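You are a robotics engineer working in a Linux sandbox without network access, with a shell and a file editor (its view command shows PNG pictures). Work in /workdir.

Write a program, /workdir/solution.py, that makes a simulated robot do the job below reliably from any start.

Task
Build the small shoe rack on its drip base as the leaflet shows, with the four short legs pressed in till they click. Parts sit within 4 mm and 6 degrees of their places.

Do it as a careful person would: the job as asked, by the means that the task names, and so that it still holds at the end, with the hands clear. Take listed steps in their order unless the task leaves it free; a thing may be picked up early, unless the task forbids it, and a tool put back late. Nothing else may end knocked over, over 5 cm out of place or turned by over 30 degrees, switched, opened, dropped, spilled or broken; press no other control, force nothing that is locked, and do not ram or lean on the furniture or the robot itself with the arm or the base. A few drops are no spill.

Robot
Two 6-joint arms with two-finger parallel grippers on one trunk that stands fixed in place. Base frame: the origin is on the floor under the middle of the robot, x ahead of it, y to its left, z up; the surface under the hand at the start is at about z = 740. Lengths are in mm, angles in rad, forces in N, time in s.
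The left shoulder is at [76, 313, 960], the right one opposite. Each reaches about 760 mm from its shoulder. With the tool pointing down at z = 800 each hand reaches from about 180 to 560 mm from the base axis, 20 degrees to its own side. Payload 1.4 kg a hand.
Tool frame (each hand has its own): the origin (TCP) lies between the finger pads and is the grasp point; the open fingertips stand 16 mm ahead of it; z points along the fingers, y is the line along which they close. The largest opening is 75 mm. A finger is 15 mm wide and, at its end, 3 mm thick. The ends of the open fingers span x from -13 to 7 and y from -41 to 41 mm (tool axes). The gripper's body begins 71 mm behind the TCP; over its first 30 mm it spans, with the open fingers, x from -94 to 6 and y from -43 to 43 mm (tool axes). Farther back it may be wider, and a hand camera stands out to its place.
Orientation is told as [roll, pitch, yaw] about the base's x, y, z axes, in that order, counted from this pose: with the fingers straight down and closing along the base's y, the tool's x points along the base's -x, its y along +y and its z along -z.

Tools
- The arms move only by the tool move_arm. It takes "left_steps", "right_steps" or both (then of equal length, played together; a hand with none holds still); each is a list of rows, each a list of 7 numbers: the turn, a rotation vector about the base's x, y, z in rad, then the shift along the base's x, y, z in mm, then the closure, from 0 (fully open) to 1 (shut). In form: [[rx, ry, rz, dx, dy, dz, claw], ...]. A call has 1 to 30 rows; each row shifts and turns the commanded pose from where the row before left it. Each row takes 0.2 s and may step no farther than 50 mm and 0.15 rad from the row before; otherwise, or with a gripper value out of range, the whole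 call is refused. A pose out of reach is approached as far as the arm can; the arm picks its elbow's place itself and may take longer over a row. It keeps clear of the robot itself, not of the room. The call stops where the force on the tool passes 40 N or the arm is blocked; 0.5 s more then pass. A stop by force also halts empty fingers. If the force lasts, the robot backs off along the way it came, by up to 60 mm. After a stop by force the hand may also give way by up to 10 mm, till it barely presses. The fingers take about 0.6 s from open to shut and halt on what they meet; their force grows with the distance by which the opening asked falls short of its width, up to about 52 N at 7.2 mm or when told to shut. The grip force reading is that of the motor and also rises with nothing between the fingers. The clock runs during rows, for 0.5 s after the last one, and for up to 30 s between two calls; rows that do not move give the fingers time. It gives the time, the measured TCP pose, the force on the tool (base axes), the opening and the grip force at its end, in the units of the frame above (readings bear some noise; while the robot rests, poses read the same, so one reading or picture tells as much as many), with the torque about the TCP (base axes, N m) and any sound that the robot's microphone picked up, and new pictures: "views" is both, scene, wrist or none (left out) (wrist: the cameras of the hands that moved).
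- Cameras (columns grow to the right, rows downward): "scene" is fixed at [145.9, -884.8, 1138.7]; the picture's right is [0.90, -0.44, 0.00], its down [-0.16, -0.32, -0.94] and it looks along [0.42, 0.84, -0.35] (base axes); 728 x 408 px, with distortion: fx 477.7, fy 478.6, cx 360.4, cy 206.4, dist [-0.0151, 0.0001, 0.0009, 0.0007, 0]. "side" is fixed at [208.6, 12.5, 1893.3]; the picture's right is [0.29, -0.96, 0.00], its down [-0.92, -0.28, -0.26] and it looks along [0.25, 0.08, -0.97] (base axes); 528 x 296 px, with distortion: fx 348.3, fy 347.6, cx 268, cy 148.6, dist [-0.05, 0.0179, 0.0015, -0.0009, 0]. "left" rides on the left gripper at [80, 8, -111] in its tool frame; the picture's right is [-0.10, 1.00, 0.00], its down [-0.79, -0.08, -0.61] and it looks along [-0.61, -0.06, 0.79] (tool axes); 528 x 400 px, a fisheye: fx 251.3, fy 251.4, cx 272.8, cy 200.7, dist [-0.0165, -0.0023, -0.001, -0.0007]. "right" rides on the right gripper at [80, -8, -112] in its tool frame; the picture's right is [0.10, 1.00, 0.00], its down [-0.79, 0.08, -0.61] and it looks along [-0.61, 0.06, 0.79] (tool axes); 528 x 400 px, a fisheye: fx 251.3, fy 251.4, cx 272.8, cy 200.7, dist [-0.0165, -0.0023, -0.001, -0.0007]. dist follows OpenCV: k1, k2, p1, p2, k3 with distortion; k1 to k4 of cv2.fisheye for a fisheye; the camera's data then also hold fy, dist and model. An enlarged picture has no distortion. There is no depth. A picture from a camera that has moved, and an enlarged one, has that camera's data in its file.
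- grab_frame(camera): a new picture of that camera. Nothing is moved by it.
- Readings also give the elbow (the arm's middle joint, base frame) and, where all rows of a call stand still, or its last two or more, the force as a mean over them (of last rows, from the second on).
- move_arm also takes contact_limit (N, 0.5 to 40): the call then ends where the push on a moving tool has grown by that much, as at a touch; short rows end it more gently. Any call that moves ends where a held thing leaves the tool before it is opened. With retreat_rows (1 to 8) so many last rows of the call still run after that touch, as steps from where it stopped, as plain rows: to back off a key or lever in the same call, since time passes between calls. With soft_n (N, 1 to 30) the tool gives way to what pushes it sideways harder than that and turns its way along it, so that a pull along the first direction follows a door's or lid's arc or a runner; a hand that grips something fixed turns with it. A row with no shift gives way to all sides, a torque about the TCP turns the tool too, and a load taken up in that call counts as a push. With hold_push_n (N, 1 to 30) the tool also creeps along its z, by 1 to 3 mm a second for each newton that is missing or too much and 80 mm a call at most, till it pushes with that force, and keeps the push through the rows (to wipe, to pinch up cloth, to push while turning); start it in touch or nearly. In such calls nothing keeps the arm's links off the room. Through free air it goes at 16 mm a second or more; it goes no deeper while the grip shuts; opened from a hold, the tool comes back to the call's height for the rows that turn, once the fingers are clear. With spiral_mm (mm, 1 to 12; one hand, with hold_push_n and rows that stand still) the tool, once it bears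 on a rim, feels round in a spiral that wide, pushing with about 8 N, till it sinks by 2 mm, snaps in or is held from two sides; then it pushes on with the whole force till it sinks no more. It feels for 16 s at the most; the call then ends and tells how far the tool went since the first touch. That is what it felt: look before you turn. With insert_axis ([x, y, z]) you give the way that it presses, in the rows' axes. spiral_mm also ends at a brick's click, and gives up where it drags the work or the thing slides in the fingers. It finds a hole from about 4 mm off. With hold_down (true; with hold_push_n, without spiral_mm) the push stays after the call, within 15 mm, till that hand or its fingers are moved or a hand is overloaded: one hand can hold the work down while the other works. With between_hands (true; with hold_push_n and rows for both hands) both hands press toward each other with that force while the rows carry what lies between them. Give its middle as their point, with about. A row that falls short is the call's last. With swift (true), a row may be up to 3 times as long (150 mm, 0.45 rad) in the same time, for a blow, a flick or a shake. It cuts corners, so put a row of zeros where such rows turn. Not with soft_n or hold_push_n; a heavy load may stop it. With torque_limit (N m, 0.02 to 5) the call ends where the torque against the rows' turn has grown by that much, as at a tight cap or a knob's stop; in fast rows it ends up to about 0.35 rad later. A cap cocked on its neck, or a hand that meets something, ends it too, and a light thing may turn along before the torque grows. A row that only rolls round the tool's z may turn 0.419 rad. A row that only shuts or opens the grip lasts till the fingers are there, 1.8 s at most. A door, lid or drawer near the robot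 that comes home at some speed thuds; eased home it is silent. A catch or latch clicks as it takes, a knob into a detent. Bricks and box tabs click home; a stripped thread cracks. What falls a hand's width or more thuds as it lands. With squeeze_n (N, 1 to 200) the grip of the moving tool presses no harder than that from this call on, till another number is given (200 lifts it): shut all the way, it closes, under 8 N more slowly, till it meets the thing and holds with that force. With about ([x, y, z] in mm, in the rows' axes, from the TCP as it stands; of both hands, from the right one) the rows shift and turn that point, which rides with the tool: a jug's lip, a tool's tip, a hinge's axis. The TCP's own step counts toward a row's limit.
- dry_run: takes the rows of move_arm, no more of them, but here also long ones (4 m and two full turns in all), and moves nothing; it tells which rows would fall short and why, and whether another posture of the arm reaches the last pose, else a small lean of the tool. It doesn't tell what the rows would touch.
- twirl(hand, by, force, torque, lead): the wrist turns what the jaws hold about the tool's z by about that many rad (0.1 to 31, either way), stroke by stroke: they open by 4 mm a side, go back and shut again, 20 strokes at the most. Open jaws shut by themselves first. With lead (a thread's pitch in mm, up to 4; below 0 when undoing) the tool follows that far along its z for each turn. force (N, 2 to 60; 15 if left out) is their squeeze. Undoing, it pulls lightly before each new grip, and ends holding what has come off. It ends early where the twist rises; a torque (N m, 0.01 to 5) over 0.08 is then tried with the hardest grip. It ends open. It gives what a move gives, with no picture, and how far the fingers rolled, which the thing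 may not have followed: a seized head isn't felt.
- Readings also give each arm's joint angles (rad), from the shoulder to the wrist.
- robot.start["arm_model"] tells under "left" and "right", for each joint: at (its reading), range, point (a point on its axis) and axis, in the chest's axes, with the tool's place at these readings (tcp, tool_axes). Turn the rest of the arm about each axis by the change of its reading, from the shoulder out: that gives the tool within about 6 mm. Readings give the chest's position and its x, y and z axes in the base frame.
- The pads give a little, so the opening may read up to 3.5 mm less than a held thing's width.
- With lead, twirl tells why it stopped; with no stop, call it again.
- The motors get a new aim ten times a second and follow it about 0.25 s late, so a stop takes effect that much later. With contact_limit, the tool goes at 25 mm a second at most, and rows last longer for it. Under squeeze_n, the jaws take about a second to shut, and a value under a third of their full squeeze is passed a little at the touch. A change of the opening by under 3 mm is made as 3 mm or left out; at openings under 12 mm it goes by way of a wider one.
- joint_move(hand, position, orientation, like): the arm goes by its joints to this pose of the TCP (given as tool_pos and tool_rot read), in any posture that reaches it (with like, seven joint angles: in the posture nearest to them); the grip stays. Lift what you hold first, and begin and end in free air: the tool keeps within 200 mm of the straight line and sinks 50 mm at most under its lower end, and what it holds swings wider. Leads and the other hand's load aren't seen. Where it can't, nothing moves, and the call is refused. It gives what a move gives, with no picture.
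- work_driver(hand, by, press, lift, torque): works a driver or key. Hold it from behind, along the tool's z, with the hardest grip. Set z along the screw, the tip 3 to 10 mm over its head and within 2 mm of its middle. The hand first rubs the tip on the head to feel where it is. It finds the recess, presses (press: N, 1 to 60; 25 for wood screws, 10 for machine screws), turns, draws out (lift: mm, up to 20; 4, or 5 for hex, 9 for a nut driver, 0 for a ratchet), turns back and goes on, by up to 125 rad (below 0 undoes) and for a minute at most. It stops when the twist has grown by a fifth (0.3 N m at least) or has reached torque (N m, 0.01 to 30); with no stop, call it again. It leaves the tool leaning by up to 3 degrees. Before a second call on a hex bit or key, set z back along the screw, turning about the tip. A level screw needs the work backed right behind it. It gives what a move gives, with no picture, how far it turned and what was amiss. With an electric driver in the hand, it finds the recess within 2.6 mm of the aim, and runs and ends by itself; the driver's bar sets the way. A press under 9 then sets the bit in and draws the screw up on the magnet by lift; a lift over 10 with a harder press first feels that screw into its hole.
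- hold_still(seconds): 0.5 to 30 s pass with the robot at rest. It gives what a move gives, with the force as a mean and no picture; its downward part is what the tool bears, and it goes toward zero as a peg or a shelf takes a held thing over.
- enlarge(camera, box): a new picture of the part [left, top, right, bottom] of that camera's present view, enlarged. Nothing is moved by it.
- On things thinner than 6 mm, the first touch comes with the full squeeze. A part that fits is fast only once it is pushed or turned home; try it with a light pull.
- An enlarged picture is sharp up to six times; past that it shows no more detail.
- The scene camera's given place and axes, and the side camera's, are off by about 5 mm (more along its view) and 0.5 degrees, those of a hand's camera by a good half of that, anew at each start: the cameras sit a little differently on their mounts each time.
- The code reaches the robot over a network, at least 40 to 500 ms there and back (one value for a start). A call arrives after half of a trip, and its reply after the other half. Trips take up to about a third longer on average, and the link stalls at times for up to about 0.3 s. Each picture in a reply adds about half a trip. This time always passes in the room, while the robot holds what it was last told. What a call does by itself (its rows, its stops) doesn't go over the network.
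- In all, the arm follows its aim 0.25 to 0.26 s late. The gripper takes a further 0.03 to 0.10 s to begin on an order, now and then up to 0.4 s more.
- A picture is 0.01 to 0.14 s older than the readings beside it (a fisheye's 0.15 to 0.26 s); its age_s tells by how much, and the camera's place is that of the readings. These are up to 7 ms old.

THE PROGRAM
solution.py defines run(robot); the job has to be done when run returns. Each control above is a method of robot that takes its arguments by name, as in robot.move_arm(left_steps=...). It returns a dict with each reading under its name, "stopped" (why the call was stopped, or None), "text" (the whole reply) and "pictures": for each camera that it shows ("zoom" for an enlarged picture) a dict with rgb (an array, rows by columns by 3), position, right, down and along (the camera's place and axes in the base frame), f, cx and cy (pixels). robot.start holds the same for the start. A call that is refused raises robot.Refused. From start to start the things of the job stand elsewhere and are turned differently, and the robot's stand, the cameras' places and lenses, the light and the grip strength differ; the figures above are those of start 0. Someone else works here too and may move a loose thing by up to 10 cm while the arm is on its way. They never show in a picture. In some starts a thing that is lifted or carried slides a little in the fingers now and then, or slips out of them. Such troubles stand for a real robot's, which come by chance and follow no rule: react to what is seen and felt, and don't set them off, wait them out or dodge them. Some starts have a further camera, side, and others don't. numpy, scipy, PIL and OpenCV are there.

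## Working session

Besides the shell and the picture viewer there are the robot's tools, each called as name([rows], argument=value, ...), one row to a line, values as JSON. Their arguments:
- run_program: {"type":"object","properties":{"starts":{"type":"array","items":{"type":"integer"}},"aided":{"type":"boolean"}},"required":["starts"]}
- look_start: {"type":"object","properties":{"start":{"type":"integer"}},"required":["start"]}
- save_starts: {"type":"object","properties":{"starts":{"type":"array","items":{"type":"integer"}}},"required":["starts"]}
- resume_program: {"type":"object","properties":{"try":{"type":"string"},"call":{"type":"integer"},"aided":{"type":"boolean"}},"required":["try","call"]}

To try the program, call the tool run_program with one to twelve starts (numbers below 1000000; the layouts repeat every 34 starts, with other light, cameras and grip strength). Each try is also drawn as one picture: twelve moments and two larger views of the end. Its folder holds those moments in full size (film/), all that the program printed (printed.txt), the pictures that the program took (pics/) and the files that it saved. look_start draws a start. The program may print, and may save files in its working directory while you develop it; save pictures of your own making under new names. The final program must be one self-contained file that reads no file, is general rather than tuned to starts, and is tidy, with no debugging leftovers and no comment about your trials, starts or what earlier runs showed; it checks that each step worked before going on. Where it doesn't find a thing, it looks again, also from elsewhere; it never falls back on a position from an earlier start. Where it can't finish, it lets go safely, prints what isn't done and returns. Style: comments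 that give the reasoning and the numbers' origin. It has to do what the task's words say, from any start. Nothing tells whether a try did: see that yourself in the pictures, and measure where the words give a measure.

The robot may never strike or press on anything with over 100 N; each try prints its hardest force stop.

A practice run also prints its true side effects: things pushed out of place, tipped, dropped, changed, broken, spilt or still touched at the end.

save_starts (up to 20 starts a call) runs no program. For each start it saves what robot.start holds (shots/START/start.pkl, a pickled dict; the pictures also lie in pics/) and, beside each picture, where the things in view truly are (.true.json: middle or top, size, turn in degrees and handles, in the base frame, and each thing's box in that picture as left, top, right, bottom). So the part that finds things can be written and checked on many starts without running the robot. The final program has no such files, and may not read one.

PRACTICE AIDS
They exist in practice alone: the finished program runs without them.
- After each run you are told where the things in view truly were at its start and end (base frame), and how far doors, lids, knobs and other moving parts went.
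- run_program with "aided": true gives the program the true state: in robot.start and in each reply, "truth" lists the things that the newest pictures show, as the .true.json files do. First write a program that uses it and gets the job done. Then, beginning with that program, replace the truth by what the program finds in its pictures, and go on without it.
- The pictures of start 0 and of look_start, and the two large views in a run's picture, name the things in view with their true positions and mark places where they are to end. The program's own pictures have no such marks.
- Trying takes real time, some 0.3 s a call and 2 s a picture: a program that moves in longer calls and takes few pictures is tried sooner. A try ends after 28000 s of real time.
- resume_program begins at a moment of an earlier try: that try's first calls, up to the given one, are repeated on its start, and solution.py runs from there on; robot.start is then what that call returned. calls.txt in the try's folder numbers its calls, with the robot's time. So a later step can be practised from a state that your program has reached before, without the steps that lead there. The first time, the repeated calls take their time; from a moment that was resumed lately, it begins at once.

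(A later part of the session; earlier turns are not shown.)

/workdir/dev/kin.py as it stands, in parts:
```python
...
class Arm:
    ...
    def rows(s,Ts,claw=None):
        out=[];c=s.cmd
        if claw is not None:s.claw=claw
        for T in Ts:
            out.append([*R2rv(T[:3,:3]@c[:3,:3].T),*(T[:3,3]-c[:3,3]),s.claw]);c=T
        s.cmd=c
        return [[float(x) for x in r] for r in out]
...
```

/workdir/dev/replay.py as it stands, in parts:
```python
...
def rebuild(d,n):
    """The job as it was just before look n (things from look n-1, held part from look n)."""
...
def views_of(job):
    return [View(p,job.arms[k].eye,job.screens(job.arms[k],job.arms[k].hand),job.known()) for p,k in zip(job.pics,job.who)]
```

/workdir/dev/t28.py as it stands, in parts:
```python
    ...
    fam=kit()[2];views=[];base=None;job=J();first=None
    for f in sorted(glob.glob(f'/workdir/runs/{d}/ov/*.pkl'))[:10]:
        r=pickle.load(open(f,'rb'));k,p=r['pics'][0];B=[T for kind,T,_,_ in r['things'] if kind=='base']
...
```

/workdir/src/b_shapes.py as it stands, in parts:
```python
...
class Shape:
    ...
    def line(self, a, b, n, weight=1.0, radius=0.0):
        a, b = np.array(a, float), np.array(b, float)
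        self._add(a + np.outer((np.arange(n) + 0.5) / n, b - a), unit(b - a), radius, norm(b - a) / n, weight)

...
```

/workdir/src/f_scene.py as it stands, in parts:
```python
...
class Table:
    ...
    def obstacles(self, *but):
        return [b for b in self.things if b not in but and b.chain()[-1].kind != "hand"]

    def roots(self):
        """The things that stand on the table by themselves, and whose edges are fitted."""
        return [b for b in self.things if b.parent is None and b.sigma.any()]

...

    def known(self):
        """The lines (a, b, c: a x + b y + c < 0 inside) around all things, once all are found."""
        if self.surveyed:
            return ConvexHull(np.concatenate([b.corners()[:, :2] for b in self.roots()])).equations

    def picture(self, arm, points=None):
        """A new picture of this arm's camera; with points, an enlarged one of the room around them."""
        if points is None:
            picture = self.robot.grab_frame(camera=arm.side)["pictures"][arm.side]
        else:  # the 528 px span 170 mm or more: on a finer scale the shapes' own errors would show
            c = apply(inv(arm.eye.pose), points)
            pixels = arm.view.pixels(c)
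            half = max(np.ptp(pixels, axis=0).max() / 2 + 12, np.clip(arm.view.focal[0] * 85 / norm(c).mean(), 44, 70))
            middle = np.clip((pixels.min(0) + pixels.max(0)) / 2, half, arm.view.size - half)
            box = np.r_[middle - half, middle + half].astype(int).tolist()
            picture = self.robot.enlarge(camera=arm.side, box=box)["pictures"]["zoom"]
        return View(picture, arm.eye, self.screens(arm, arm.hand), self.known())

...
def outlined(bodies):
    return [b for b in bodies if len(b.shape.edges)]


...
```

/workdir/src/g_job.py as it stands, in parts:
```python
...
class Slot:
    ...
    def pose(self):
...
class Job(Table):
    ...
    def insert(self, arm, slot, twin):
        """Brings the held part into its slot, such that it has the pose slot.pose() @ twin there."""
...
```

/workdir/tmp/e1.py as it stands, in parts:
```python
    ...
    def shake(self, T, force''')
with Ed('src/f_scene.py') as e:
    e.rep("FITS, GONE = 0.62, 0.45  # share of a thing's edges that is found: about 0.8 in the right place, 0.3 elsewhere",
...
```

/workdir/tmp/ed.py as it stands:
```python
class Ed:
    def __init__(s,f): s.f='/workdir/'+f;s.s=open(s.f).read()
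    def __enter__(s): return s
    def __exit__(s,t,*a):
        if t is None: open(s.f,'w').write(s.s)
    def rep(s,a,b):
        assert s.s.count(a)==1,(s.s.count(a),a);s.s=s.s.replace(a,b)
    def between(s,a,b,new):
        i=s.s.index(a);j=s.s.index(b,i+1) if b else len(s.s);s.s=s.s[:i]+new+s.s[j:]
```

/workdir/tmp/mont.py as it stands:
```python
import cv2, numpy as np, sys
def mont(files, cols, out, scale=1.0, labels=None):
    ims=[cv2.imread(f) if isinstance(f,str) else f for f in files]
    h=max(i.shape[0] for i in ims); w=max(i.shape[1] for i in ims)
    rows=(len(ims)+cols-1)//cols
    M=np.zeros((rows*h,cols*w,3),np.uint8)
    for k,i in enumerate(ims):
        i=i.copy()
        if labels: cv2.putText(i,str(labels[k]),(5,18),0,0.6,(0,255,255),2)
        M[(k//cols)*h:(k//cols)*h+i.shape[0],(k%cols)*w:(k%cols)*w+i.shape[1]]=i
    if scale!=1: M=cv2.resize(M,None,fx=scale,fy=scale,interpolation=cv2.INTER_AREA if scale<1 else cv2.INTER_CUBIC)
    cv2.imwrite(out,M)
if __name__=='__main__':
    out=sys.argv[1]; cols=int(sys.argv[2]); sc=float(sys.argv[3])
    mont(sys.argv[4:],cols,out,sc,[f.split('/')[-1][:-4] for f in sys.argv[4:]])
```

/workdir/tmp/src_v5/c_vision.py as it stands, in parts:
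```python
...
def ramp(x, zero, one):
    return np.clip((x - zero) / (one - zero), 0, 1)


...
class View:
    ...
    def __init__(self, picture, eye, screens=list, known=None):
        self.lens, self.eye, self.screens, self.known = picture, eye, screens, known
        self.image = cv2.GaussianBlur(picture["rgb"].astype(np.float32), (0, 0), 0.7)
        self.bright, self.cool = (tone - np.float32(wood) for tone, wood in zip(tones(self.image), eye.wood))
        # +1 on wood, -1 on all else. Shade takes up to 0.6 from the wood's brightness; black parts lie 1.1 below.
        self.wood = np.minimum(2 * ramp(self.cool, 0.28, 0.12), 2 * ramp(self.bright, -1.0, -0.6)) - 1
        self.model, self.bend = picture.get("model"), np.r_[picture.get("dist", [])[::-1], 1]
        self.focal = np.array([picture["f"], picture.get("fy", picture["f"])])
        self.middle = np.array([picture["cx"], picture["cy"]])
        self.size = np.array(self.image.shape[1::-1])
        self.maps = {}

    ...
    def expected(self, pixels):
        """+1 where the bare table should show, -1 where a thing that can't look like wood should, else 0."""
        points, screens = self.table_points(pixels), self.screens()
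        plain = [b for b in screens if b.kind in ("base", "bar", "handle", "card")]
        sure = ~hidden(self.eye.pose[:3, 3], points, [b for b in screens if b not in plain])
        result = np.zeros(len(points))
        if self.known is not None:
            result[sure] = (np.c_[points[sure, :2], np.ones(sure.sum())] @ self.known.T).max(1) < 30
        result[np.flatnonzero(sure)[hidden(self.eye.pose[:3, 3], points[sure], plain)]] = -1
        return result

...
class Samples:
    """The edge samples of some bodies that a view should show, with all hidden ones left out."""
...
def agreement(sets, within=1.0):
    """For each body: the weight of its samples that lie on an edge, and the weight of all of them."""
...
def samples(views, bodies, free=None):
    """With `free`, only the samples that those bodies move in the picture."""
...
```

```bash
cd /workdir; cat dev/dbg.py dev/wrap.py dev/hooks.py dev/stub_job.py dev/replay.py; ls runs | tail -30; du -sh runs; df -h /workdir | tail -1
```

```text
import sys,glob,pickle,time,os
sys.path[:0]=['/workdir/tmp']
for _f in sorted(glob.glob('/workdir/src/[a-z]_*.py')): exec(compile(open(_f).read(),_f,'exec'))
from mont import mont
np.set_printoptions(precision=2,suppress=True,linewidth=170)
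D6=np.array([1,1,1,1/DEG,1/DEG,1/DEG])
def overlay(view,bodies,scale=2,gamma=0.7):
    im=cv2.resize((255*(view.lens['rgb']/255.)**gamma).astype(np.uint8)[:,:,::-1],None,fx=scale,fy=scale,interpolation=cv2.INTER_CUBIC)
    bodies=[b for b in bodies if len(b.shape.edges)]
    if not bodies: return im
    s=Samples(view,bodies)
    for u,k in zip(s.pixels,s.owner): cv2.circle(im,tuple(((u*scale+(scale-1)/2)*16).astype(int)),14,[(0,0,255),(0,255,0),(255,0,255),(0,255,255),(255,255,0),(255,0,0)][k%6],-1,cv2.LINE_AA,4)
    return im
from dbg import *
import json, traceback
def truth_things(s):
    T={}
    for f in glob.glob(f'/workdir/shots/{s%34}/pics/*.true.json'):
        for t in json.load(open(f))['things']: T[(t['name'],tuple(t['centre']))]=t
    T=list(T.values());B=[];mk=lambda k,p,T,sg=None:B.append(Body(k,SHAPES[k],p,T,sg)) or B[-1]
    get=lambda n:[t for t in T if t['name']==n]
    t=get('drip base')[0];mk('base',None,on_table(*t['centre'][:2],t['yaw']*DEG),STANDING)
    for t in get('side bar'): mk('bar',None,on_table(*t['centre'][:2],t['yaw']*DEG),STANDING)
    P=np.array([t['centre'][:2] for t in get('long post')]);h=np.array(get('hoop handle')[0]['centre'][:2]);d=unit(P.mean(0)-h)
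    H=mk('holder',None,on_table(*(P.mean(0)-90*d),np.arctan2(d[1],d[0])),STANDING);x,y,a=pickle.load(open('/workdir/dev/leaflets.pkl','rb'))[s%34];mk('card',mk('leaflet',None,on_table(x,y,a*DEG),STANDING),pose(rot_y(29.7*DEG),[0,0,46]))
    for y in np.linspace(-70,70,4):
        mk('leg',H,shift(-90,y,6),spread(.3,.3,0,1,1,0));mk('post',H,shift(90,y,6),spread(.3,.3,0,1,1,0))
    for x in (-35,30): mk('handle',H,shift(x,0,6),spread(.5,.5,0,0,1,.3))
    R=get('shelf rod');c=np.mean([t['centre'] for t in R],0);rest=mk('rest',None,on_table(*c[:2],R[0]['yaw']*DEG+np.pi/2),STANDING)
    for k in range(6): mk('rod',rest,shift((k-2.5)*38,0,23),spread(.5,1.5,0,0,0,.1))
    return B
def init_truth(job,s):
    job.things=truth_things(s);job.base=job.things[0]
def gdesc(g):
    return f'{g[:3,3].round(0)} z{g[:3,2].round(2)}'
Job.note=lambda self,k,c,side,g,h:print(f'== {k} cost {c:.1f} {side} {gdesc(g)}', '' if h is None else (f'HANDOVER {gdesc(h[0])} {gdesc(h[2])}' if isinstance(h,tuple) and h else f'-> {h[:2,3].round(0)} {yaw_of(h)/DEG:.0f}' if not isinstance(h,tuple) else 'NONE'),flush=True)
Job.note_look=lambda self,k,a,b:print('    *',k,*[str(x.round(1)) for x in a],*(['->']+[str(x.round(1)) for x in b])*(not np.allclose(a,b)),flush=True)
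import os
os.environ['OMP_NUM_THREADS']=os.environ['OPENBLAS_NUM_THREADS']='1'
from wrap import *
import re
cv2.setNumThreads(1)
S=dict(n=0,calls=0,t=0,pics=0)
class Spy:
    def __init__(s,r): s.r=r;s.start=r.start;s.Refused=r.Refused
    def __getattr__(s,k):
        def f(**kw):
            S['calls']+=1;r=getattr(s.r,k)(**kw);S['pics']+=len(r.get('pictures') or {})
            if 'time' in r: S['t']=r['time']
            odd=[l for l in r['text'].split('\n') if not re.match(r'(time|left|right|chest|stops so|truth|picture|\s*$)',l)]
            if odd and k=='move_arm': print(f"   [{S['calls']}] !!",' | '.join(odd)[:400])
            return r
        return f
def hook(cls,name):
    def deco(g):
        f=getattr(cls,name);setattr(cls,name,lambda self,*a,**k:g(f,self,*a,**k))
    return deco
V=[]
@hook(Table,'picture')
def _(f,self,arm,points=None):
    v=f(self,arm,points);V.append(v);return v
def fmt(v): return '['+' '.join(f'{x:.1f}' for x in v)+']'
def record(self,**more):
    S['n']+=1;os.makedirs('ov',exist_ok=True);idx={b:i for i,b in enumerate(self.things)}
    pickle.dump(dict(arms=[dict(side=a.side,hand=a.pose,eye=a.eye.rel,width=a.width,q=a.q,held=idx.get(a.held),grip=a.grip.rel,sigma=a.hand.sigma,looks=list(a.calibration.looks)) for a in self.arms],
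        things=[(b.kind,b.pose,idx.get(b.parent),b.sigma) for b in self.things],pics=[(int(v.eye is self.arms[1].eye),{**v.lens,'rgb':cv2.imencode('.png',v.lens['rgb'])[1]}) for v in V],**more),open(f"ov/{S['n']:03d}.pkl",'wb'))
    for i,v in enumerate(V): cv2.imwrite(f"ov/{S['n']:03d}_{i}.jpg",overlay(v,self.things,1.5 if v.model else 1.1),[cv2.IMWRITE_JPEG_QUALITY,90])
    V.clear()
@hook(Table,'look')
def _(f,self,arms,focus=(),*a,**k):
    P=[x.pose.copy() for x in arms];before={b:b.pose.copy() for b in list(focus)+[self.base]};t0=time.process_time()
    r=f(self,arms,focus,*a,**k);n=len(V);record(self,before=P)
    print(f"  [{S['calls']}] look{S['n']} x{n}",*[x.side[0]+fmt(way(T,x.pose)*D6) for x,T in zip(arms,P)],' '.join(f"{b.kind}:{r.get(b,-1):.2f}{fmt(untwist(inv(T)@b.pose)*D6)}" for b,T in before.items()),
          *[f"held {r.get(x.held,-1):.2f}{fmt(untwist(x.grip.rel)*D6)}" for x in self.arms if x.held],f'{time.process_time()-t0:.1f}s',flush=True)
    return r
@hook(Table,'go_look')
def _(f,self,*a,**k):
    arm=f(self,*a,**k);S['P']=arm.pose.copy();return arm
@hook(Table,'fit')
def _(f,self,arms,*a,**k):
    r=f(self,arms,*a,**k);P=S.pop('P',None)
    if P is not None:
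        record(self,before=[P]);print(f"  [{S['calls']}] scout{S['n']}",arms[0].side[0],fmt(way(P,arms[0].pose)*D6),'known',[b.kind for b in self.roots()],f'cpu {time.process_time():.0f}',flush=True)
    return r
@hook(Table,'confirm')
def _(f,self,family,T,*a):
    print('  lead',family[0].kind,T[:2,3].round(),f'{yaw_of(T)/DEG:.0f}');return f(self,family,T,*a)
Table.note_find=lambda self,b,score,hit,total,worst:print(f"      find {b.kind} {score if isinstance(score,str) else round(float(score),2)} {b.pose[:2,3].round()} {yaw_of(b.pose)/DEG:.0f} hit {hit:.0f}/{total:.0f} worst {worst:.2f}")
def compare(job):
    T=[b for b in truth_things(start_number()) if b.parent is None]
    for b in job.things:
        if b.parent is None and b.kind in('base','bar','holder','rest','leaflet'):
            t=min((t for t in T if t.kind==b.kind),key=lambda t:norm(t.pose[:3,3]-b.pose[:3,3]));print('   vs truth',b.kind,fmt((b.pose-t.pose)[:2,3]),f'{wrap(yaw_of(b.pose)-yaw_of(t.pose),np.pi if b.kind in("base","rest") else 2*np.pi)/DEG:.1f}')
@hook(Arm,'line')
def _(f,self,T,*a,**k):
    f(self,T,*a,**k);r=self.reply
    print(f"    [{S['calls']}] line {self.side[0]}",fmt(T[:3,3]),'err',fmt(way(T,self.pose)*D6),'F',np.round(r[self.side+'_ft_force'],0),k.get('force',''))
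@hook(Arm,'shake')
def _(f,self,T,*a,**k):
    f(self,T,*a,**k);r=self.reply
    print(f"    [{S['calls']}] shake {self.side[0]}",fmt(T[:3,3]),'err',fmt(way(T,self.pose)*D6),'F',np.round(r[self.side+'_ft_force'],0),a)
@hook(Arm,'set_opening')
def _(f,self,o):
    P=self.pose.copy();f(self,o);print(f"    [{S['calls']}] open {self.side[0]} {o:.0f} -> {self.width}",fmt(way(P,self.pose)*D6))
@hook(Table,'go')
def _(f,self,arm,T,*a,**k):
    f(self,arm,T,*a,**k);print(f"    [{S['calls']}] go {arm.side[0]}",fmt(T[:3,3]),'err',fmt(way(T,arm.pose)*D6),'q',arm.q,'t',S['t'])
def start_number(): return int(os.getcwd().split('start')[-1])
def checkpoint(job):
    os.makedirs('ck',exist_ok=True)
    r=job.robot;keep=[(a,a.reply,a.view) for a in job.arms];job.__dict__.pop('views',None);lo=job.lookouts
    job.robot=job.lookouts=None
    for a in job.arms: a.robot=None;a.reply={k:x for k,x in a.reply.items() if k!='pictures'};a.view=View(a.view.lens,a.eye)
    pickle.dump((job,S),open(f"ck/{S['calls']:04d}_{S['t']:.1f}.pkl",'wb'))
    job.robot=r;job.lookouts=lo
    for a,rep,v in keep: a.robot=r;a.reply=rep;a.view=v
    print(f"CHECKPOINT call {S['calls']} t {S['t']} pics {S['pics']} cpu {time.process_time():.0f}",flush=True)
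def restore(robot):
    t=robot.start['time']
    if not t: return None
    f=sorted(glob.glob(f'/workdir/runs/*_start{start_number()}/ck/*_{t:.1f}.pkl'))[-1];print('RESTORE',f)
    job,s=pickle.load(open(f,'rb'));S.update(s);job.robot=Spy(robot);job.lookouts={a:lookouts(a.side) for a in job.arms}
    for a in job.arms: a.robot=job.robot
    for b in job.things:
        if b.kind in SHAPES: b.shape=SHAPES[b.kind]
    return job
@hook(Job,'next_step')
def _(f,self,*a,**k):
    checkpoint(self);return f(self,*a,**k)
import sys;sys.path.insert(0,'/workdir/dev')
from hooks import *
def run(robot):
    try:
        job=restore(robot)
        if job is None:
            job=Job(Spy(robot));job.survey();compare(job)
        job.build();job.finish();msg='DONE'
    except Exception as e: traceback.print_exc(file=sys.stdout);msg=repr(e)
    print(' '*2600+msg)
from hooks import *
import hooks
import functools,json
@functools.lru_cache
def start_of(d):
    s=int(d.split('start')[-1]);st=pickle.load(open(f'/workdir/shots/{s%34}/start.pkl','rb'))
    for h in SIDE:
        j=json.load(open(f'/workdir/runs/{d}/pics/000_{h}.json'));p=st['pictures'][h]
        p['rgb']=cv2.imread(f'/workdir/runs/{d}/pics/000_{h}.png')[:,:,::-1].copy()
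    return st
def rebuild(d,n):
    """The job as it was just before look n (things from look n-1, held part from look n)."""
    R=lambda k:pickle.load(open(f'/workdir/runs/{d}/ov/{k:03d}.pkl','rb'));r,prev=R(n),R(n-1);s=int(d.split('start')[-1])
    pics=[{**p,'rgb':cv2.imdecode(p['rgb'],1)} for _,p in r['pics']];who=[k for k,_ in r['pics']]
    class Rob:
        start=start_of(d)
        def grab_frame(self,camera): return dict(pictures={camera:next(p for p,k in zip(pics,who) if k==(camera=='right') and p.get('model')=='fisheye')})
        def enlarge(self,camera,box):
            i=next(i for i,(p,k) in enumerate(zip(pics,who)) if p is not None and k==(camera=='right') and p.get('model')!='fisheye');p,pics[i]=pics[i],{'model':'fisheye'};return dict(pictures={'zoom':p})
    job=Job.__new__(Job);job.robot=Rob();job.arms=[Arm(job.robot,h) for h in SIDE]
    for a,x,y in zip(job.arms,r['arms'],prev['arms']):
        a.q=x['q'];a.width=x['width'];a.hand.shape=HandShape(a.width);a.eye.rel=x['eye'];a.calibration.looks=y['looks'];a.calibration.solve();a.reckon()
    B=[Body(k,SHAPES.get(k) or block_shape(([0,0,-9],[1,1,-8]))) for k,*_ in r['things']];same=len(prev['things'])==len(B)
    for i,(b,(k,T,p,sg)) in enumerate(zip(B,r['things'])):
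        src=prev['things'] if same and prev['things'][i][2]==p else r['things']
        b.put(None if p is None else B[p],src[i][1] if p is None else inv(src[p][1])@src[i][1],src[i][3])
    for a,x,y in zip(job.arms,r['arms'],prev['arms']):
        if x['held'] is not None:
            a.held=B[x['held']];a.grip.put(a.hand,y['grip'] if y['held']==x['held'] else np.eye(4),IN_PADS[a.held.kind=='rod']);a.held.put(a.grip,inv(x['hand']@x['grip'])@r['things'][x['held']][1],np.zeros(6))
    job.things=B;job.surveyed=True;job.base=next(b for b in B if b.kind=='base');job.rec=r;job.who=who;job.pics=pics
    return job
def views_of(job):
    return [View(p,job.arms[k].eye,job.screens(job.arms[k],job.arms[k].hand),job.known()) for p,k in zip(job.pics,job.who)]
020_start38
020_start5
022_start2
022_start23
022_start26
022_start3
022_start31
022_start8
023_start0
023_start10
023_start13
023_start17
023_start19
023_start2
023_start21
023_start26
023_start31
023_start32
023_start6
023_start8
024_start1
024_start15
024_start25
024_start7
025_start37
025_start40
025_start43
025_start49
025_start59
025_start65
3.3G	runs
/dev/vda        252G  5.1G   77G   7% /
```

```bash
cd /workdir; cat dev/bench.py dev/runbench.sh dev/paper.py; cat tmp/m.py; cat dev/lay.py
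```

```text
"""Replays recorded looks with perturbed priors.  usage: bench.py tag part/of run..."""
from replay import *
import replay, copy
for c,n in ((Table,'picture'),(Table,'look'),(Table,'fit')):   # unhook
    f=getattr(c,n);setattr(c,n,next(x.cell_contents for x in f.__closure__ if getattr(x.cell_contents,'__name__','')==n))
Table.note_find=lambda *a:None
def info(d):
    out={}
    for l in open(f'/workdir/runs/{d}/printed.txt'):
        m=re.match(r'\s+\[\d+\] look(\d+) x(\d+) (.*)',l)
        if m: out[int(m[1])]=(re.findall(r'(?:^| )([lr])\[',m[3]),re.findall(r'(\w+):-?\d',m[3])[:-1])
    return out
def setup(d,n,inf):
    job=rebuild(d,n);sides,kinds=inf[n];arms=[job.arms[s=='r'] for s in sides];prev=pickle.load(open(f'/workdir/runs/{d}/ov/{n-1:03d}.pkl','rb'))
    focus=[];held=next((a for a in job.arms if a.held),None);at=(held.held.pose if held else arms[0].pose)[:3,3]
    for k in kinds:
        if k=='hand': focus.append(job.other(arms[0]).hand);continue
        c=[b for b in job.obstacles() if b.kind==k and b not in focus]
        if held or len(arms)>1: c=[b for b in c if b.parent is job.base] or c
        b=min(c,key=lambda b:b.shape.distance(apply(inv(b.pose),at[None]))[0]);focus.append(b)
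        if b.parent is None: b.sigma=np.maximum(b.sigma,NUDGED)
        elif not held and len(arms)>1: b.sigma=PLAY[k]+spread(0,0,2,.7*(len(TIPS[k])>1),0,0)
    fish=[k for p,k in zip(job.pics,job.who) if p.get('model')=='fisheye']
    for a in arms:
        if (a is job.arms[1]) not in fish:
            a.has_looked=True;x=prev['arms'][a is job.arms[1]];a.hand.rel=x['hand']
            for m in range(n-1,0,-1):
                r=pickle.load(open(f'/workdir/runs/{d}/ov/{m:03d}.pkl','rb'));p=[p for k,p in r['pics'] if k==(a is job.arms[1]) and p.get('model')=='fisheye']
                if p: a.view=a.see({**p[-1],'rgb':cv2.imdecode(p[-1]['rgb'],1)},job.screens(a,a.hand)) if hasattr(a,'see') else View({**p[-1],'rgb':cv2.imdecode(p[-1]['rgb'],1)},a.eye,job.screens(a,a.hand));break
    zooms=[job.arms[k] for p,k in zip(job.pics,job.who) if p.get('model')!='fisheye']
    job.views=[];pic=job.picture
    def picture(a,points=None):
        v=pic(a,points);job.views.append(v);return v
    job.picture=picture
    job.close_ups=lambda arms,sets:[job.picture(a,apply(a.eye.pose,[[0,0,200]])) for a in zooms]
    return job,arms,focus,(lambda:[]) if zooms or len(arms)>1 else None
def measure(job,arms,focus):
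    """the thing that matters: tips (or the hand) in the axes of the target"""
    held=next((a for a in job.arms if a.held),None)
    if held and held in arms:
        pts=apply(held.held.pose,TIPS[held.held.kind]);refs=focus or [job.base]
        ref=[min(refs,key=lambda b:b.shape.distance(apply(inv(b.pose),p[None]))[0]) for p in pts]
        return np.array([apply(inv(b.pose),p) for b,p in zip(ref,pts)])
    if len(arms)>1: return apply(inv(job.base.pose)@focus[0].pose,TIPS[focus[0].kind])
    b=held.held if held else focus[-1] if focus else job.base
    return apply(inv(b.pose),arms[0].pose[None,:3,3])
def trial(d,n,inf,seed,size=1.5):
    job,arms,focus,close=setup(d,n,inf);rng=np.random.default_rng(seed*1000+n)
    if seed:
        for a in arms:
            if not a.has_looked: a.hand.put(None,a.pose@twist(size*rng.normal(size=6)*np.maximum(a.hand.sigma,spread(2,2,2,.4,.4,.4))),np.maximum(a.hand.sigma,spread(2,2,2,.4,.4,.4)))
    try: sh=job.look(arms,focus,close)
    except Trouble as e: sh={}
    return job,arms,focus,sh
if __name__=='__main__':
    tag=sys.argv[1];part,of=map(int,sys.argv[2].split('/'));R={}
    for d in sys.argv[3:]:
        inf=info(d)
        for n in sorted(inf)[part::of]:
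            t0=time.process_time();M=[]
            for seed in range(3):
                job,arms,focus,sh=trial(d,n,inf,seed);M.append(measure(job,arms,focus))
            import gc;gc.collect();M=np.array(M);sp=norm(M[:,None]-M[None]).max();R[d,n]=M
            print(d,n,''.join(inf[n][0]),inf[n][1],'held' if any(a.held for a in job.arms) else '',f'{sp:.1f}','BAD'*int(sp>3),f'{(time.process_time()-t0)/3:.1f}s',flush=True)
    pickle.dump(R,open(f'/workdir/tmp/bench_{tag}_{part}.pkl','wb'))
#!/bin/bash
export OMP_NUM_THREADS=1 OPENBLAS_NUM_THREADS=1
t=$1; shift
for p in 0 1; do python3 dev/bench.py $t $p/2 "$@" > tmp/$t$p.txt 2>&1 & done; wait
cat tmp/$t?.txt | wc -l
cat tmp/$t?.txt | sort -k1,1 -k2,2n | grep -E "BAD|Error" | sed "s/^..._start//;s/[]',[]//g;s/ BAD.*//" | paste - - -
from wrap import *
class Fake:
    Refused=KeyError
    def __init__(s,start):
        s.start=pickle.load(open(f'/workdir/shots/{start}/start.pkl','rb'));s.r={k:v for k,v in s.start.items() if k!='pictures'};s.T={h:read_pose(s.r,h) for h in SIDE};s.t=0;s.n=0
    def move_arm(s,**kw):
        for h in SIDE:
            for row in kw.get(h+'_steps',[]):
                s.T[h]=moved(s.T[h],np.r_[row[3:6],row[:3]]);s.t+=.2;w=75.5*(1-row[6])
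                s.r[h+'_grip_width']=w if w>1 else max(getattr(s,'last',{}).get(h,0)-2*MARGIN-1,0)
                if w>1: s.last={**getattr(s,'last',{}),h:w}
            s.r[h+'_tool_pos']=s.T[h][:3,3].copy();s.r[h+'_tool_rot']=Rotation.from_matrix(s.T[h][:3,:3]@DOWN).as_euler('xyz')
        s.t+=.7;s.n+=1
        return dict(s.r)
Arm.SLACK=np.zeros(6);Arm.FRICTION=np.zeros(6);Arm.STIFFNESS=np.full(6,1e12)
Job.look=lambda self,arm,focus=(),close=():{b:1 for b in self.things}
W=[]
def insert(self,arm,slot,twin):
    part=arm.held;tool=lambda P:slot.pose()@P@twin@inv(arm.grip.rel@part.rel);kind=slot.kind
    self.go(arm,tool(raised(WAY_IN[kind][0],6)));pts=apply(slot.pose(),np.array(TIPS[kind])+[0,0,DEPTH[kind]+5])
    L=self.watch(arm,pts,[np.zeros(3)]);w=L[-1];r=pts-w.eye.pose[:3,3]
    seen=~hidden(w.eye.pose[:3,3],pts,self.screens(w,w.hand)())&(np.array([off_axis(w,p[None]) for p in pts])<.8)
    W.append(f"{kind[0]}:"+('-' if len(L)<2 else '/'.join(f"{n:.0f}@{np.arcsin(a)/DEG:.0f}" if v else 'x' for v,n,a in zip(seen,norm(r)/10,abs(np.cross(unit(r*[1,1,0]),unit((pts-arm.eye.pose[:3,3])*[1,1,0]))[:,2])))))
    arm.line(tool(np.eye(4)));slot.part=part;self.let_go(arm,slot.base,slot.pose(),PLAY[slot.kind])
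Job.insert=insert
def rec(self,t): raise RuntimeError(str(t))
Job.recover=rec
if __name__=='__main__':
    starts=[int(a) for a in sys.argv[1:]] or range(34)
    for s in starts:
        costs=[]
        if len(starts)>2: Job.note=lambda self,k,c,side,g,h:costs.append(f"{k[0]}{side[0].upper()}{'*' if h is not None else ''}{c:.0f}")
        R=Fake(s);job=Job(R);init_truth(job,s);t0=time.time()
        try: job.build();res='ok'
        except (Trouble,RuntimeError) as e: res=str(e)
        print(s,' '.join(costs),res,f'{time.time()-t0:.0f}s sim {R.t:.0f} calls {R.n}',flush=True);print('      ',*W) if os.environ.get('W') else 0;W.clear()
import sys,cv2,numpy as np
fs=sys.argv[2:];n=int(sys.argv[1]);ims=[cv2.imread(f) for f in fs]
H=min(600,1300//((len(ims)+n-1)//n));ims=[cv2.resize(i,(int(i.shape[1]*H/i.shape[0]),H),interpolation=cv2.INTER_AREA) for i in ims]
for i,f in zip(ims,fs): cv2.putText(i,f.replace('runs/','').replace('start','').replace('/ov/',' ')[-24:],(4,16),0,.55,(255,255,255),2)
rows=[np.hstack(ims[k:k+n]) for k in range(0,len(ims),n)];W=max(r.shape[1] for r in rows)
cv2.imwrite('/workdir/tmp/a.png',np.vstack([np.pad(r,((0,0),(0,W-r.shape[1]),(0,0))) for r in rows]))
from wrap import *
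def draw(B,s='',sc=0.3,extra=()):
    im=np.full((int(800*sc),int(1300*sc),3),255,np.uint8)
    P=lambda p:(np.array([(650-p[...,1])*sc,(900-p[...,0])*sc]).T).astype(np.int32)
    for h in SIDE:
        for r in (490,610,690): cv2.circle(im,tuple(P(arm_foot(h)).tolist()),int(r*sc),(255,200,200) if h=='left' else (200,230,200),1)
    for b in list(B)+list(extra):
        lo,hi=b.shape.low,b.shape.high
        c=apply(b.pose,[[lo[0],lo[1],0],[hi[0],lo[1],0],[hi[0],hi[1],0],[lo[0],hi[1],0]])
        col={'base':(160,80,0),'bar':(0,0,0),'holder':(0,120,200)}.get(b.kind,(100,100,100))
        if b in extra: col=(255,0,255)
        cv2.polylines(im,[P(c)],True,col,1)
        if b.kind=='bar': cv2.line(im,*map(tuple,P(apply(b.pose,[[0,0,0],[30,0,0]])).tolist()),(0,0,255),2)
    cv2.putText(im,str(s),(3,16),0,0.6,(0,0,0),1);cv2.rectangle(im,(0,0),im.shape[1::-1],(0,0,0))
    return im
if __name__=='__main__':
    mont([draw(truth_things(s),s,0.25) for s in range(34)],6,'/workdir/tmp/a.png')
```

```bash
cd /workdir; export OMP_NUM_THREADS=1 OPENBLAS_NUM_THREADS=1; cat > dev/t41.py <<'EOF'
from replay import *
import sys
out={}
for d in sys.argv[1:]:
    fs=sorted(glob.glob(f'/workdir/runs/{d}/ov/*.pkl'));rows=[]
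    for n in range(2,len(fs)+1,max(1,len(fs)//25)):
        try: job=rebuild(d,n)
        except Exception as e: continue
        r=job.rec
        for b,(k,T,p,sg) in zip(job.things,r['things']):
            if b.parent is None: b.rel=T
        for a,x in zip(job.arms,r['arms']): a.hand.rel=x['hand'];a.grip.rel=x['grip']
        if len(job.things)<24: continue
        for v in views_of(job):
            B=[b for b in outlined(job.obstacles()) if b.kind in('bar','base')]
            s=Samples(v,B)
            if len(s.weight)<5: continue
            for k,sg in enumerate((-3,3)):
                px=np.clip(s.pixels+sg*s.normals+.5,0,v.size-1).astype(int)
                kind=np.array([B[o].kind=='bar' for o in s.owner])
                rows.append(np.c_[v.bright[px[:,1],px[:,0]],v.cool[px[:,1],px[:,0]],s.sides[:,k],kind,s.weight,np.full(len(px),v.eye is job.arms[1].eye)])
    if rows: out[d]=np.concatenate(rows)
pickle.dump(out,open('/workdir/tmp/sides.pkl','wb'))
ims=[]
for d,R in out.items():
    im=np.zeros((260,300,3),np.float32)
    for ch,m in ((1,R[:,2]>0),(2,(R[:,2]<0)&(R[:,3]>0)),(0,(R[:,2]<0)&(R[:,3]==0))):
        H=np.histogram2d(R[m,0],R[m,1],(65,75),((-2,.6),(-.4,1.1)),weights=R[m,4])[0][::-1]
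        im[...,ch]=cv2.resize(np.clip(H/H.sum()*150,0,1)**.5,(300,260),interpolation=cv2.INTER_NEAREST)
    im=(im*255).astype(np.uint8)
    for b in (0,-.6,-1): cv2.line(im,(0,int((.6-b)*100)),(300,int((.6-b)*100)),(90,90,90))
    for c in (0,.12,.28): cv2.line(im,(int((c+.4)*200),0),(int((c+.4)*200),260),(90,90,90))
    cv2.putText(im,d,(130,14),0,.5,(255,255,255));ims.append(im)
mont(ims,4,'/workdir/tmp/a.png')
EOF
time python3 dev/t41.py 025_start37 025_start40 025_start43 025_start59 025_start65 024_start1 024_start15 024_start25 024_start7 023_start0 023_start10 023_start13 2>&1 | tail
```

```text
real	1m0.971s
user	1m0.327s
sys	0m0.452s
```

View /workdir/tmp/a.png

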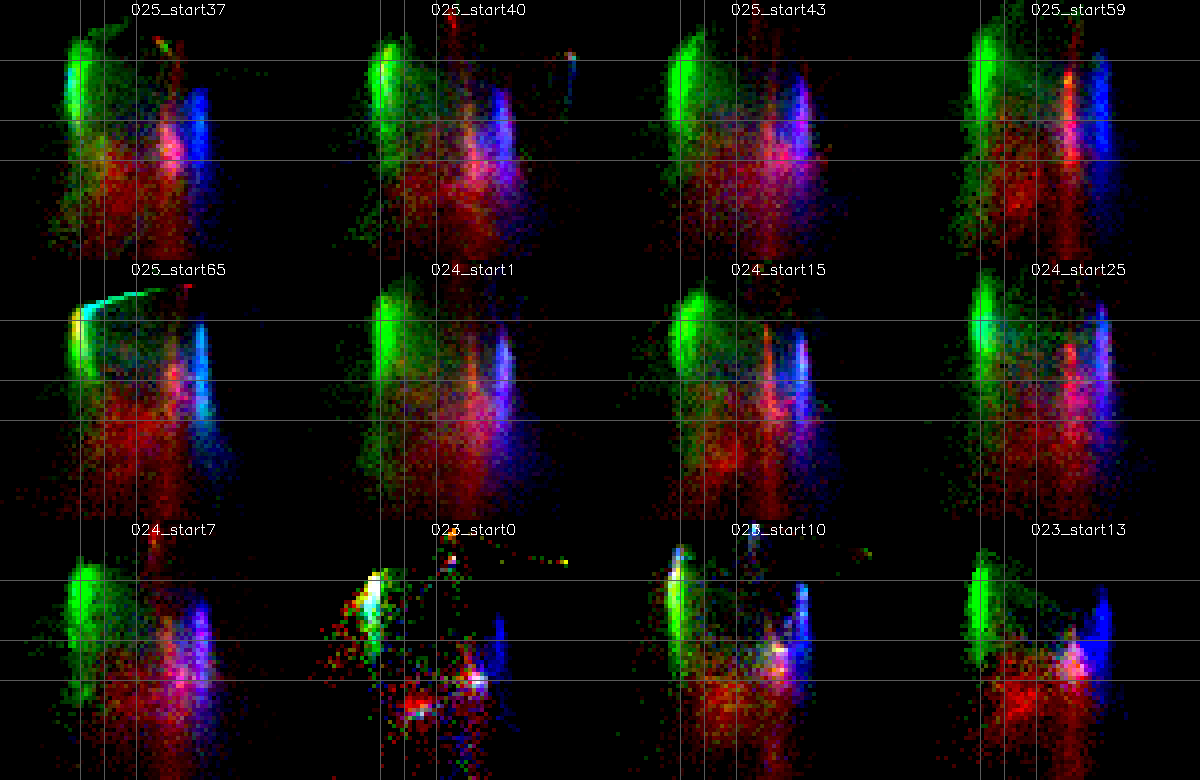

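```bash
cd /workdir; cp -r src tmp/src_v6; export OMP_NUM_THREADS=1 OPENBLAS_NUM_THREADS=1; python3 - <<'EOF'
import sys;sys.path.insert(0,'/workdir/tmp')
from ed import Ed
with Ed('src/c_vision.py') as e:
    e.rep('''        # +1 on wood, -1 on all else. Shade takes up to 0.6 from the wood's brightness; black parts lie 1.1 below.
        self.wood = np.minimum(2 * ramp(self.cool, 0.28, 0.12), 2 * ramp(self.bright, -1.0, -0.6)) - 1
''','''        # +1 on wood, -1 on all else, 0 where that can't be told: in deep shade wood is as dark as the black
        # parts, which mirror some of its colour, and where the picture is burnt out it has no colour.
        shade, burnt = ramp(self.bright, -0.6, -1.1), ramp(self.image[..., 0], 235, 250)
        self.wood = np.clip(2 * ramp(self.cool + 0.1 * shade, 0.28, 0.12) - 1, burnt - 1, 1 - shade)
''')
    e.rep('''@ self.known.T).max(1) < 30''','''@ self.known.T).max(1) < 0''')
with Ed('src/f_scene.py') as e:
    e.between('    def known(self):','    def picture(self','''    def known(self):
        """The lines (a, b, c: a x + b y + c < 0 inside) 30 mm around all things, once all are found. The
        table's front edge may be nearer than that."""
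        if self.surveyed:
            corners = np.concatenate([b.corners()[:, :2] for b in self.roots()])
            return np.r_[ConvexHull(corners).equations - [0, 0, 30], [[-1, 0, corners[:, 0].min()]]]

''')
EOF
grep -n -B1 -A1 "TROUBLE" runs/025_start40/printed.txt runs/025_start37/printed.txt | cut -c1-220 | head -60; grep -E "find bar (confirm|face)" runs/025_start49/printed.txt | head -20
```

```text
runs/025_start40/printed.txt-783-      find hand fit [ 380. -181.] 88 hit 202/303 worst 0.00
runs/025_start40/printed.txt:784:TROUBLE the bar stands elsewhere than it seemed
runs/025_start40/printed.txt-785-CHECKPOINT call 470 t 1105.0 pics 110 cpu 140
--
runs/025_start40/printed.txt-848-  [523] look62 x2 r[0.8 0.7 0.9 0.2 -0.1 0.1] bar:0.33[0.5 -0.9 0.0 0.0 0.0 0.5] base:0.83[-0.1 0.1 0.0 0.0 0.0 -0.0] 2.2s
runs/025_start40/printed.txt:849:TROUBLE the bar isn't where it was
runs/025_start40/printed.txt-850-    [525] open l 0 -> 0.0 [0.0 0.0 0.0 0.0 0.0 0.0]
--
runs/025_start37/printed.txt-271-  [34] look10 x2 l[1.5 2.1 -0.8 -0.1 -0.5 0.2] bar:0.35[0.3 0.6 0.0 0.0 0.0 -0.0] base:0.81[0.0 -0.2 0.0 0.0 0.0 -0.0] 3.1s
runs/025_start37/printed.txt:272:TROUBLE the bar isn't where it was
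runs/025_start37/printed.txt-273-    [37] open l 0 -> 0.0 [-0.1 0.5 -0.4 -0.0 -0.0 0.1]
--
runs/025_start37/printed.txt-380-      find hand fit [521. 111.] 136 hit 385/654 worst 0.00
runs/025_start37/printed.txt:381:TROUBLE the base stands elsewhere than it seemed
runs/025_start37/printed.txt-382-CHECKPOINT call 83 t 237.7 pics 26 cpu 67
--
runs/025_start37/printed.txt-419-      find hand fit [543. 124.] 135 hit 355/584 worst 0.00
runs/025_start37/printed.txt:420:TROUBLE the base stands elsewhere than it seemed
runs/025_start37/printed.txt-421-CHECKPOINT call 101 t 274.6 pics 28 cpu 74
runs/025_start37/printed.txt-422-== leg cost inf left [ 0.  0. 51.] z[-0.87  0.   -0.5 ] 
runs/025_start37/printed.txt:423:TROUBLE no hand can bring a leg to its place
runs/025_start37/printed.txt-424-CHECKPOINT call 103 t 278.9 pics 28 cpu 76
runs/025_start37/printed.txt-425-== leg cost inf left [ 0.  0. 51.] z[-0.87  0.   -0.5 ] 
runs/025_start37/printed.txt:426:TROUBLE no hand can bring a leg to its place
runs/025_start37/printed.txt-427-CHECKPOINT call 105 t 283.2 pics 28 cpu 78
runs/025_start37/printed.txt-428-== leg cost inf left [ 0.  0. 51.] z[-0.87  0.   -0.5 ] 
runs/025_start37/printed.txt:429:TROUBLE no hand can bring a leg to its place
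runs/025_start37/printed.txt-430-CHECKPOINT call 107 t 287.5 pics 28 cpu 79
runs/025_start37/printed.txt-431-== leg cost inf left [ 0.  0. 51.] z[-0.87  0.   -0.5 ] 
runs/025_start37/printed.txt:432:TROUBLE no hand can bring a leg to its place
runs/025_start37/printed.txt-433-CHECKPOINT call 109 t 291.7 pics 28 cpu 81
runs/025_start37/printed.txt-434-== leg cost inf left [ 0.  0. 51.] z[-0.87  0.   -0.5 ] 
runs/025_start37/printed.txt:435:TROUBLE no hand can bring a leg to its place
runs/025_start37/printed.txt-436-CHECKPOINT call 111 t 296.0 pics 28 cpu 82
runs/025_start37/printed.txt-437-== leg cost inf left [ 0.  0. 51.] z[-0.87  0.   -0.5 ] 
runs/025_start37/printed.txt:438:TROUBLE no hand can bring a leg to its place
runs/025_start37/printed.txt-439-CHECKPOINT call 113 t 300.3 pics 28 cpu 84
runs/025_start37/printed.txt-440-== leg cost inf left [ 0.  0. 51.] z[-0.87  0.   -0.5 ] 
runs/025_start37/printed.txt:441:TROUBLE no hand can bring a leg to its place
runs/025_start37/printed.txt-442-CHECKPOINT call 115 t 304.5 pics 28 cpu 85
runs/025_start37/printed.txt-443-== leg cost inf left [ 0.  0. 51.] z[-0.87  0.   -0.5 ] 
runs/025_start37/printed.txt:444:TROUBLE no hand can bring a leg to its place
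runs/025_start37/printed.txt-445-Traceback (most recent call last):
      find bar face [351.  65.] 171 hit 35/47 worst 0.00
      find bar confirm [351.  65.] 171 hit 150/205 worst 0.00
      find bar face [ 343. -153.] 6 hit -26/-10 worst 0.00
      find bar confirm [ 343. -153.] 6 hit 120/260 worst 0.00
      find bar face [ 267. -165.] -177 hit 20/29 worst 0.00
      find bar confirm [ 267. -165.] -177 hit 136/214 worst 0.00
      find bar face [277.  88.] -16 hit 40/58 worst 0.00
      find bar confirm [277.  88.] -16 hit 176/235 worst 0.00
      find bar face [ 343. -155.] 6 hit 2/10 worst 0.00
      find bar confirm [ 343. -155.] 6 hit 139/258 worst 0.00
```

```bash
cd /workdir; export OMP_NUM_THREADS=1 OPENBLAS_NUM_THREADS=1; grep -n -E "scout|lead|find bar (confirm)" runs/025_start49/printed.txt | cut -c1-150| head -40; cat > dev/t42.py <<'EOF'
from replay import *
def final(d,n):
    job=rebuild(d,n);r=job.rec
    for b,(k,T,p,sg) in zip(job.things,r['things']):
        if b.parent is None: b.rel=T
    for a,x in zip(job.arms,r['arms']): a.hand.rel=x['hand'];a.grip.rel=x['grip']
    for b,(k,T,p,sg) in zip(job.things,r['things']):
        if b.parent is not None: b.rel=inv(b.parent.pose)@T
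    return job
if __name__=='__main__':
  for a in sys.argv[1:]:
    d,n=a.split(':');job=final(d,int(n));V=views_of(job)
    for v in V:
        sc=agreement(samples([v],outlined(job.things)))
        print(a,v.model,[f'{b.kind}{b.pose[:2,3].round()} {h:.0f}/{t:.0f}={h/t:.2f}' for b,(h,t) in sc.items() if b.kind in('bar','base') and t>6])
EOF
python3 dev/t42.py 025_start40:62 025_start37:10; sed -n 770,790p runs/025_start40/printed.txt | cut -c1-200
```

```text
5:  [3] scout1 l [-0.5 -0.8 -2.3 0.2 -0.5 -0.1] known ['base'] cpu 2
40:  [6] scout2 r [-3.0 -3.6 2.7 1.8 0.6 -2.6] known ['base'] cpu 7
65:  lead bar [350.  65.] 171
74:      find bar confirm [351.  65.] 171 hit 150/205 worst 0.00
76:  [9] scout3 l [-1.7 0.8 -1.9 -0.4 0.6 -1.0] known ['base', 'leaflet', 'bar'] cpu 12
89:  lead rest [ 530. -433.] 102
99:  [11] scout4 r [-3.9 -7.8 -0.2 1.4 -2.2 -0.3] known ['base', 'leaflet', 'bar', 'rest'] cpu 16
107:  lead holder [468. 330.] -8
117:  [13] scout5 l [2.8 -2.9 2.1 0.1 -0.3 0.2] known ['base', 'leaflet', 'bar', 'rest', 'holder'] cpu 19
120:  lead bar [ 342. -156.] -174
129:      find bar confirm [ 343. -153.] 6 hit 120/260 worst 0.00
131:  [16] scout6 r [0.3 0.4 1.8 0.1 -0.4 -0.7] known ['base', 'leaflet', 'bar', 'rest', 'holder'] cpu 22
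138:  lead bar [ 266. -164.] 3
145:      find bar confirm [ 267. -165.] -177 hit 136/214 worst 0.00
147:  [19] scout7 r [0.6 0.8 4.9 0.2 1.3 0.5] known ['base', 'leaflet', 'bar', 'rest', 'holder', 'bar'] cpu 24
154:  lead bar [279.  90.] 164
163:      find bar confirm [277.  88.] -16 hit 176/235 worst 0.00
165:  [22] scout8 l [1.4 0.8 0.5 0.1 -0.1 0.3] known ['base', 'leaflet', 'bar', 'rest', 'holder', 'bar', 'bar'] cpu 27
172:  lead bar [ 342. -156.] -174
179:      find bar confirm [ 343. -155.] 6 hit 139/258 worst 0.00
181:  [25] scout9 r [-1.2 -0.6 -0.5 -0.2 -0.7 -0.4] known ['base', 'leaflet', 'bar', 'rest', 'holder', 'bar', 'bar'] cpu 30
191:  [27] scout10 l [4.2 0.5 -0.8 -0.6 -0.3 0.1] known ['base', 'leaflet', 'bar', 'rest', 'holder', 'bar', 'bar'] cpu 32
198:  [29] scout11 r [-1.1 -2.2 1.0 0.0 0.3 0.1] known ['base', 'leaflet', 'bar', 'rest', 'holder', 'bar', 'bar'] cpu 33
208:  [31] scout12 l [2.7 -0.5 -1.0 0.2 0.7 -0.1] known ['base', 'leaflet', 'bar', 'rest', 'holder', 'bar', 'bar'] cpu 35
213:  [33] scout13 r [-2.7 -1.8 0.3 0.5 0.1 0.0] known ['base', 'leaflet', 'bar', 'rest', 'holder', 'bar', 'bar'] cpu 37
223:  [35] scout14 l [4.3 2.2 2.4 -0.6 0.1 0.0] known ['base', 'leaflet', 'bar', 'rest', 'holder', 'bar', 'bar'] cpu 39
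230:  [38] scout15 r [1.9 -1.7 -6.3 -0.2 0.0 0.3] known ['base', 'leaflet', 'bar', 'rest', 'holder', 'bar', 'bar'] cpu 41
240:  [40] scout16 l [0.1 1.0 1.3 -0.3 0.3 0.0] known ['base', 'leaflet', 'bar', 'rest', 'holder', 'bar', 'bar'] cpu 43
250:  [42] scout17 r [-2.6 1.5 1.0 0.4 -0.2 -0.0] known ['base', 'leaflet', 'bar', 'rest', 'holder', 'bar', 'bar'] cpu 45
254:  [44] scout18 l [-0.1 -0.3 -2.2 0.1 0.2 0.3] known ['base', 'leaflet', 'bar', 'rest', 'holder', 'bar', 'bar'] cpu 46
258:  [46] scout19 r [1.2 0.2 1.4 0.2 0.0 -0.1] known ['base', 'leaflet', 'bar', 'rest', 'holder', 'bar', 'bar'] cpu 47
265:  [48] scout20 l [-0.3 -0.1 -2.0 0.1 -0.2 -0.1] known ['base', 'leaflet', 'bar', 'rest', 'holder', 'bar', 'bar'] cpu 49
275:  [50] scout21 r [-1.5 -0.4 0.1 0.1 -0.1 0.1] known ['base', 'leaflet', 'bar', 'rest', 'holder', 'bar', 'bar'] cpu 51
285:  [52] scout22 l [1.7 0.2 0.4 -0.2 -0.2 0.1] known ['base', 'leaflet', 'bar', 'rest', 'holder', 'bar', 'bar'] cpu 53
295:  [55] scout23 r [2.0 -0.4 -0.7 0.2 -0.0 -0.1] known ['base', 'leaflet', 'bar', 'rest', 'holder', 'bar', 'bar'] cpu 55
305:  [57] scout24 l [0.5 1.9 1.8 -0.5 0.2 -0.0] known ['base', 'leaflet', 'bar', 'rest', 'holder', 'bar', 'bar'] cpu 57
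312:  [59] scout25 r [0.1 0.3 1.5 -0.2 0.2 -0.0] known ['base', 'leaflet', 'bar', 'rest', 'holder', 'bar', 'bar'] cpu 59
320:  [61] scout26 l [0.2 -1.3 0.6 0.5 0.2 -0.0] known ['base', 'leaflet', 'bar', 'rest', 'holder', 'bar', 'bar'] cpu 60
330:  [63] scout27 r [-1.0 -0.0 -1.2 0.2 -0.3 -0.0] known ['base', 'leaflet', 'bar', 'rest', 'holder', 'bar', 'bar'] cpu 63
340:  [65] scout28 l [-0.0 -0.5 1.9 -1.0 0.2 0.0] known ['base', 'leaflet', 'bar', 'rest', 'holder', 'bar', 'bar'] cpu 64
025_start40:62 fisheye ['base[581. -31.] 104/124=0.84', 'bar[546. 119.] 11/13=0.82', 'bar[ 617. -183.] 16/18=0.88', 'bar[ 616. -182.] 28/43=0.66', 'bar[ 408. -155.] 71/122=0.59']
025_start40:62 None ['base[581. -31.] 43/54=0.80', 'bar[ 408. -155.] 87/166=0.52']
025_start37:10 fisheye ['base[700. -18.] 110/143=0.77', 'bar[517.  47.] 99/135=0.73', 'bar[454.  75.] 103/152=0.68', 'bar[ 501. -165.] 33/51=0.64', 'bar[ 438. -120.] 12/18=0.69']
025_start37:10 None ['base[700. -18.] 66/73=0.90', 'bar[517.  47.] 117/171=0.68', 'bar[454.  75.] 89/124=0.72', 'bar[ 501. -165.] 17/23=0.76', 'bar[ 438. -120.] 10/14=0.72']
  [464] look55 x2 l[0.4 -0.8 -0.2 0.1 0.2 -0.0] r[-0.7 0.2 1.0 0.2 -0.1 0.1] bar:0.78[0.8 0.8 -0.5 0.1 -0.7 0.1] post:0.76[-0.0 0.1 0.0 0.1 0.4 -0.0] base:0.73[0.1 -0.1 0.0 0.0 0.0 -0.0] 2.0s
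    * PLACED post 0.76 [-0.6 -0.7  0. ]
CHECKPOINT call 464 t 1084.1 pics 109 cpu 136
== restage bar cost 1.6 left [ 0.  0. 27.] z[ 0.   -0.64 -0.77] -> [ 414. -150.] 75
    [466] open l 36 -> 35.5 [-0.9 0.7 -0.3 0.3 -0.1 0.0]
    [467] go l [378.7 -181.2 812.1] err [0.3 0.5 4.4 0.1 -0.2 0.2] q [-0.89  0.98  1.13  0.49 -0.46 -0.6 ] t 1100.3
      find hand wide [ 381. -181.] 88 hit 67/349 worst 0.17
      find bar 0.85 [ 408. -155.] -5 hit 64/100 worst 0.65
      find bar 0.81 [ 406. -192.] 176 hit 29/138 worst 0.21
      find bar 0.63 [ 404. -259.] -178 hit 3/73 worst 0.05
      find bar 0.59 [ 408. -155.] -5 hit 63/100 worst 0.63
      find bar 0.46 [ 412. -119.] -6 hit 18/85 worst 0.22
      find bar 0.39 [ 411. -291.] 7 hit 7/68 worst 0.10
      find hand fit [ 380. -181.] 88 hit 202/303 worst 0.00
TROUBLE the bar stands elsewhere than it seemed
CHECKPOINT call 470 t 1105.0 pics 110 cpu 140
== restage bar cost 1.6 left [ 0.  0. 27.] z[ 0.   -0.34 -0.94] -> [364. 100.] 135
    [470] open l 36 -> 35.5 [0.0 0.0 0.0 0.0 0.0 0.0]
    [471] go l [322.4 137.3 815.0] err [-1.4 0.1 -1.5 0.4 -0.0 0.2] q [-0.51  0.29  2.2   0.53 -0.34 -1.08] t 1109.7
      find bar face [323. 137.] 179 hit 20/-10 worst 8.62
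      find hand fit [322. 138.] 89 hit 286/425 worst 0.00
```

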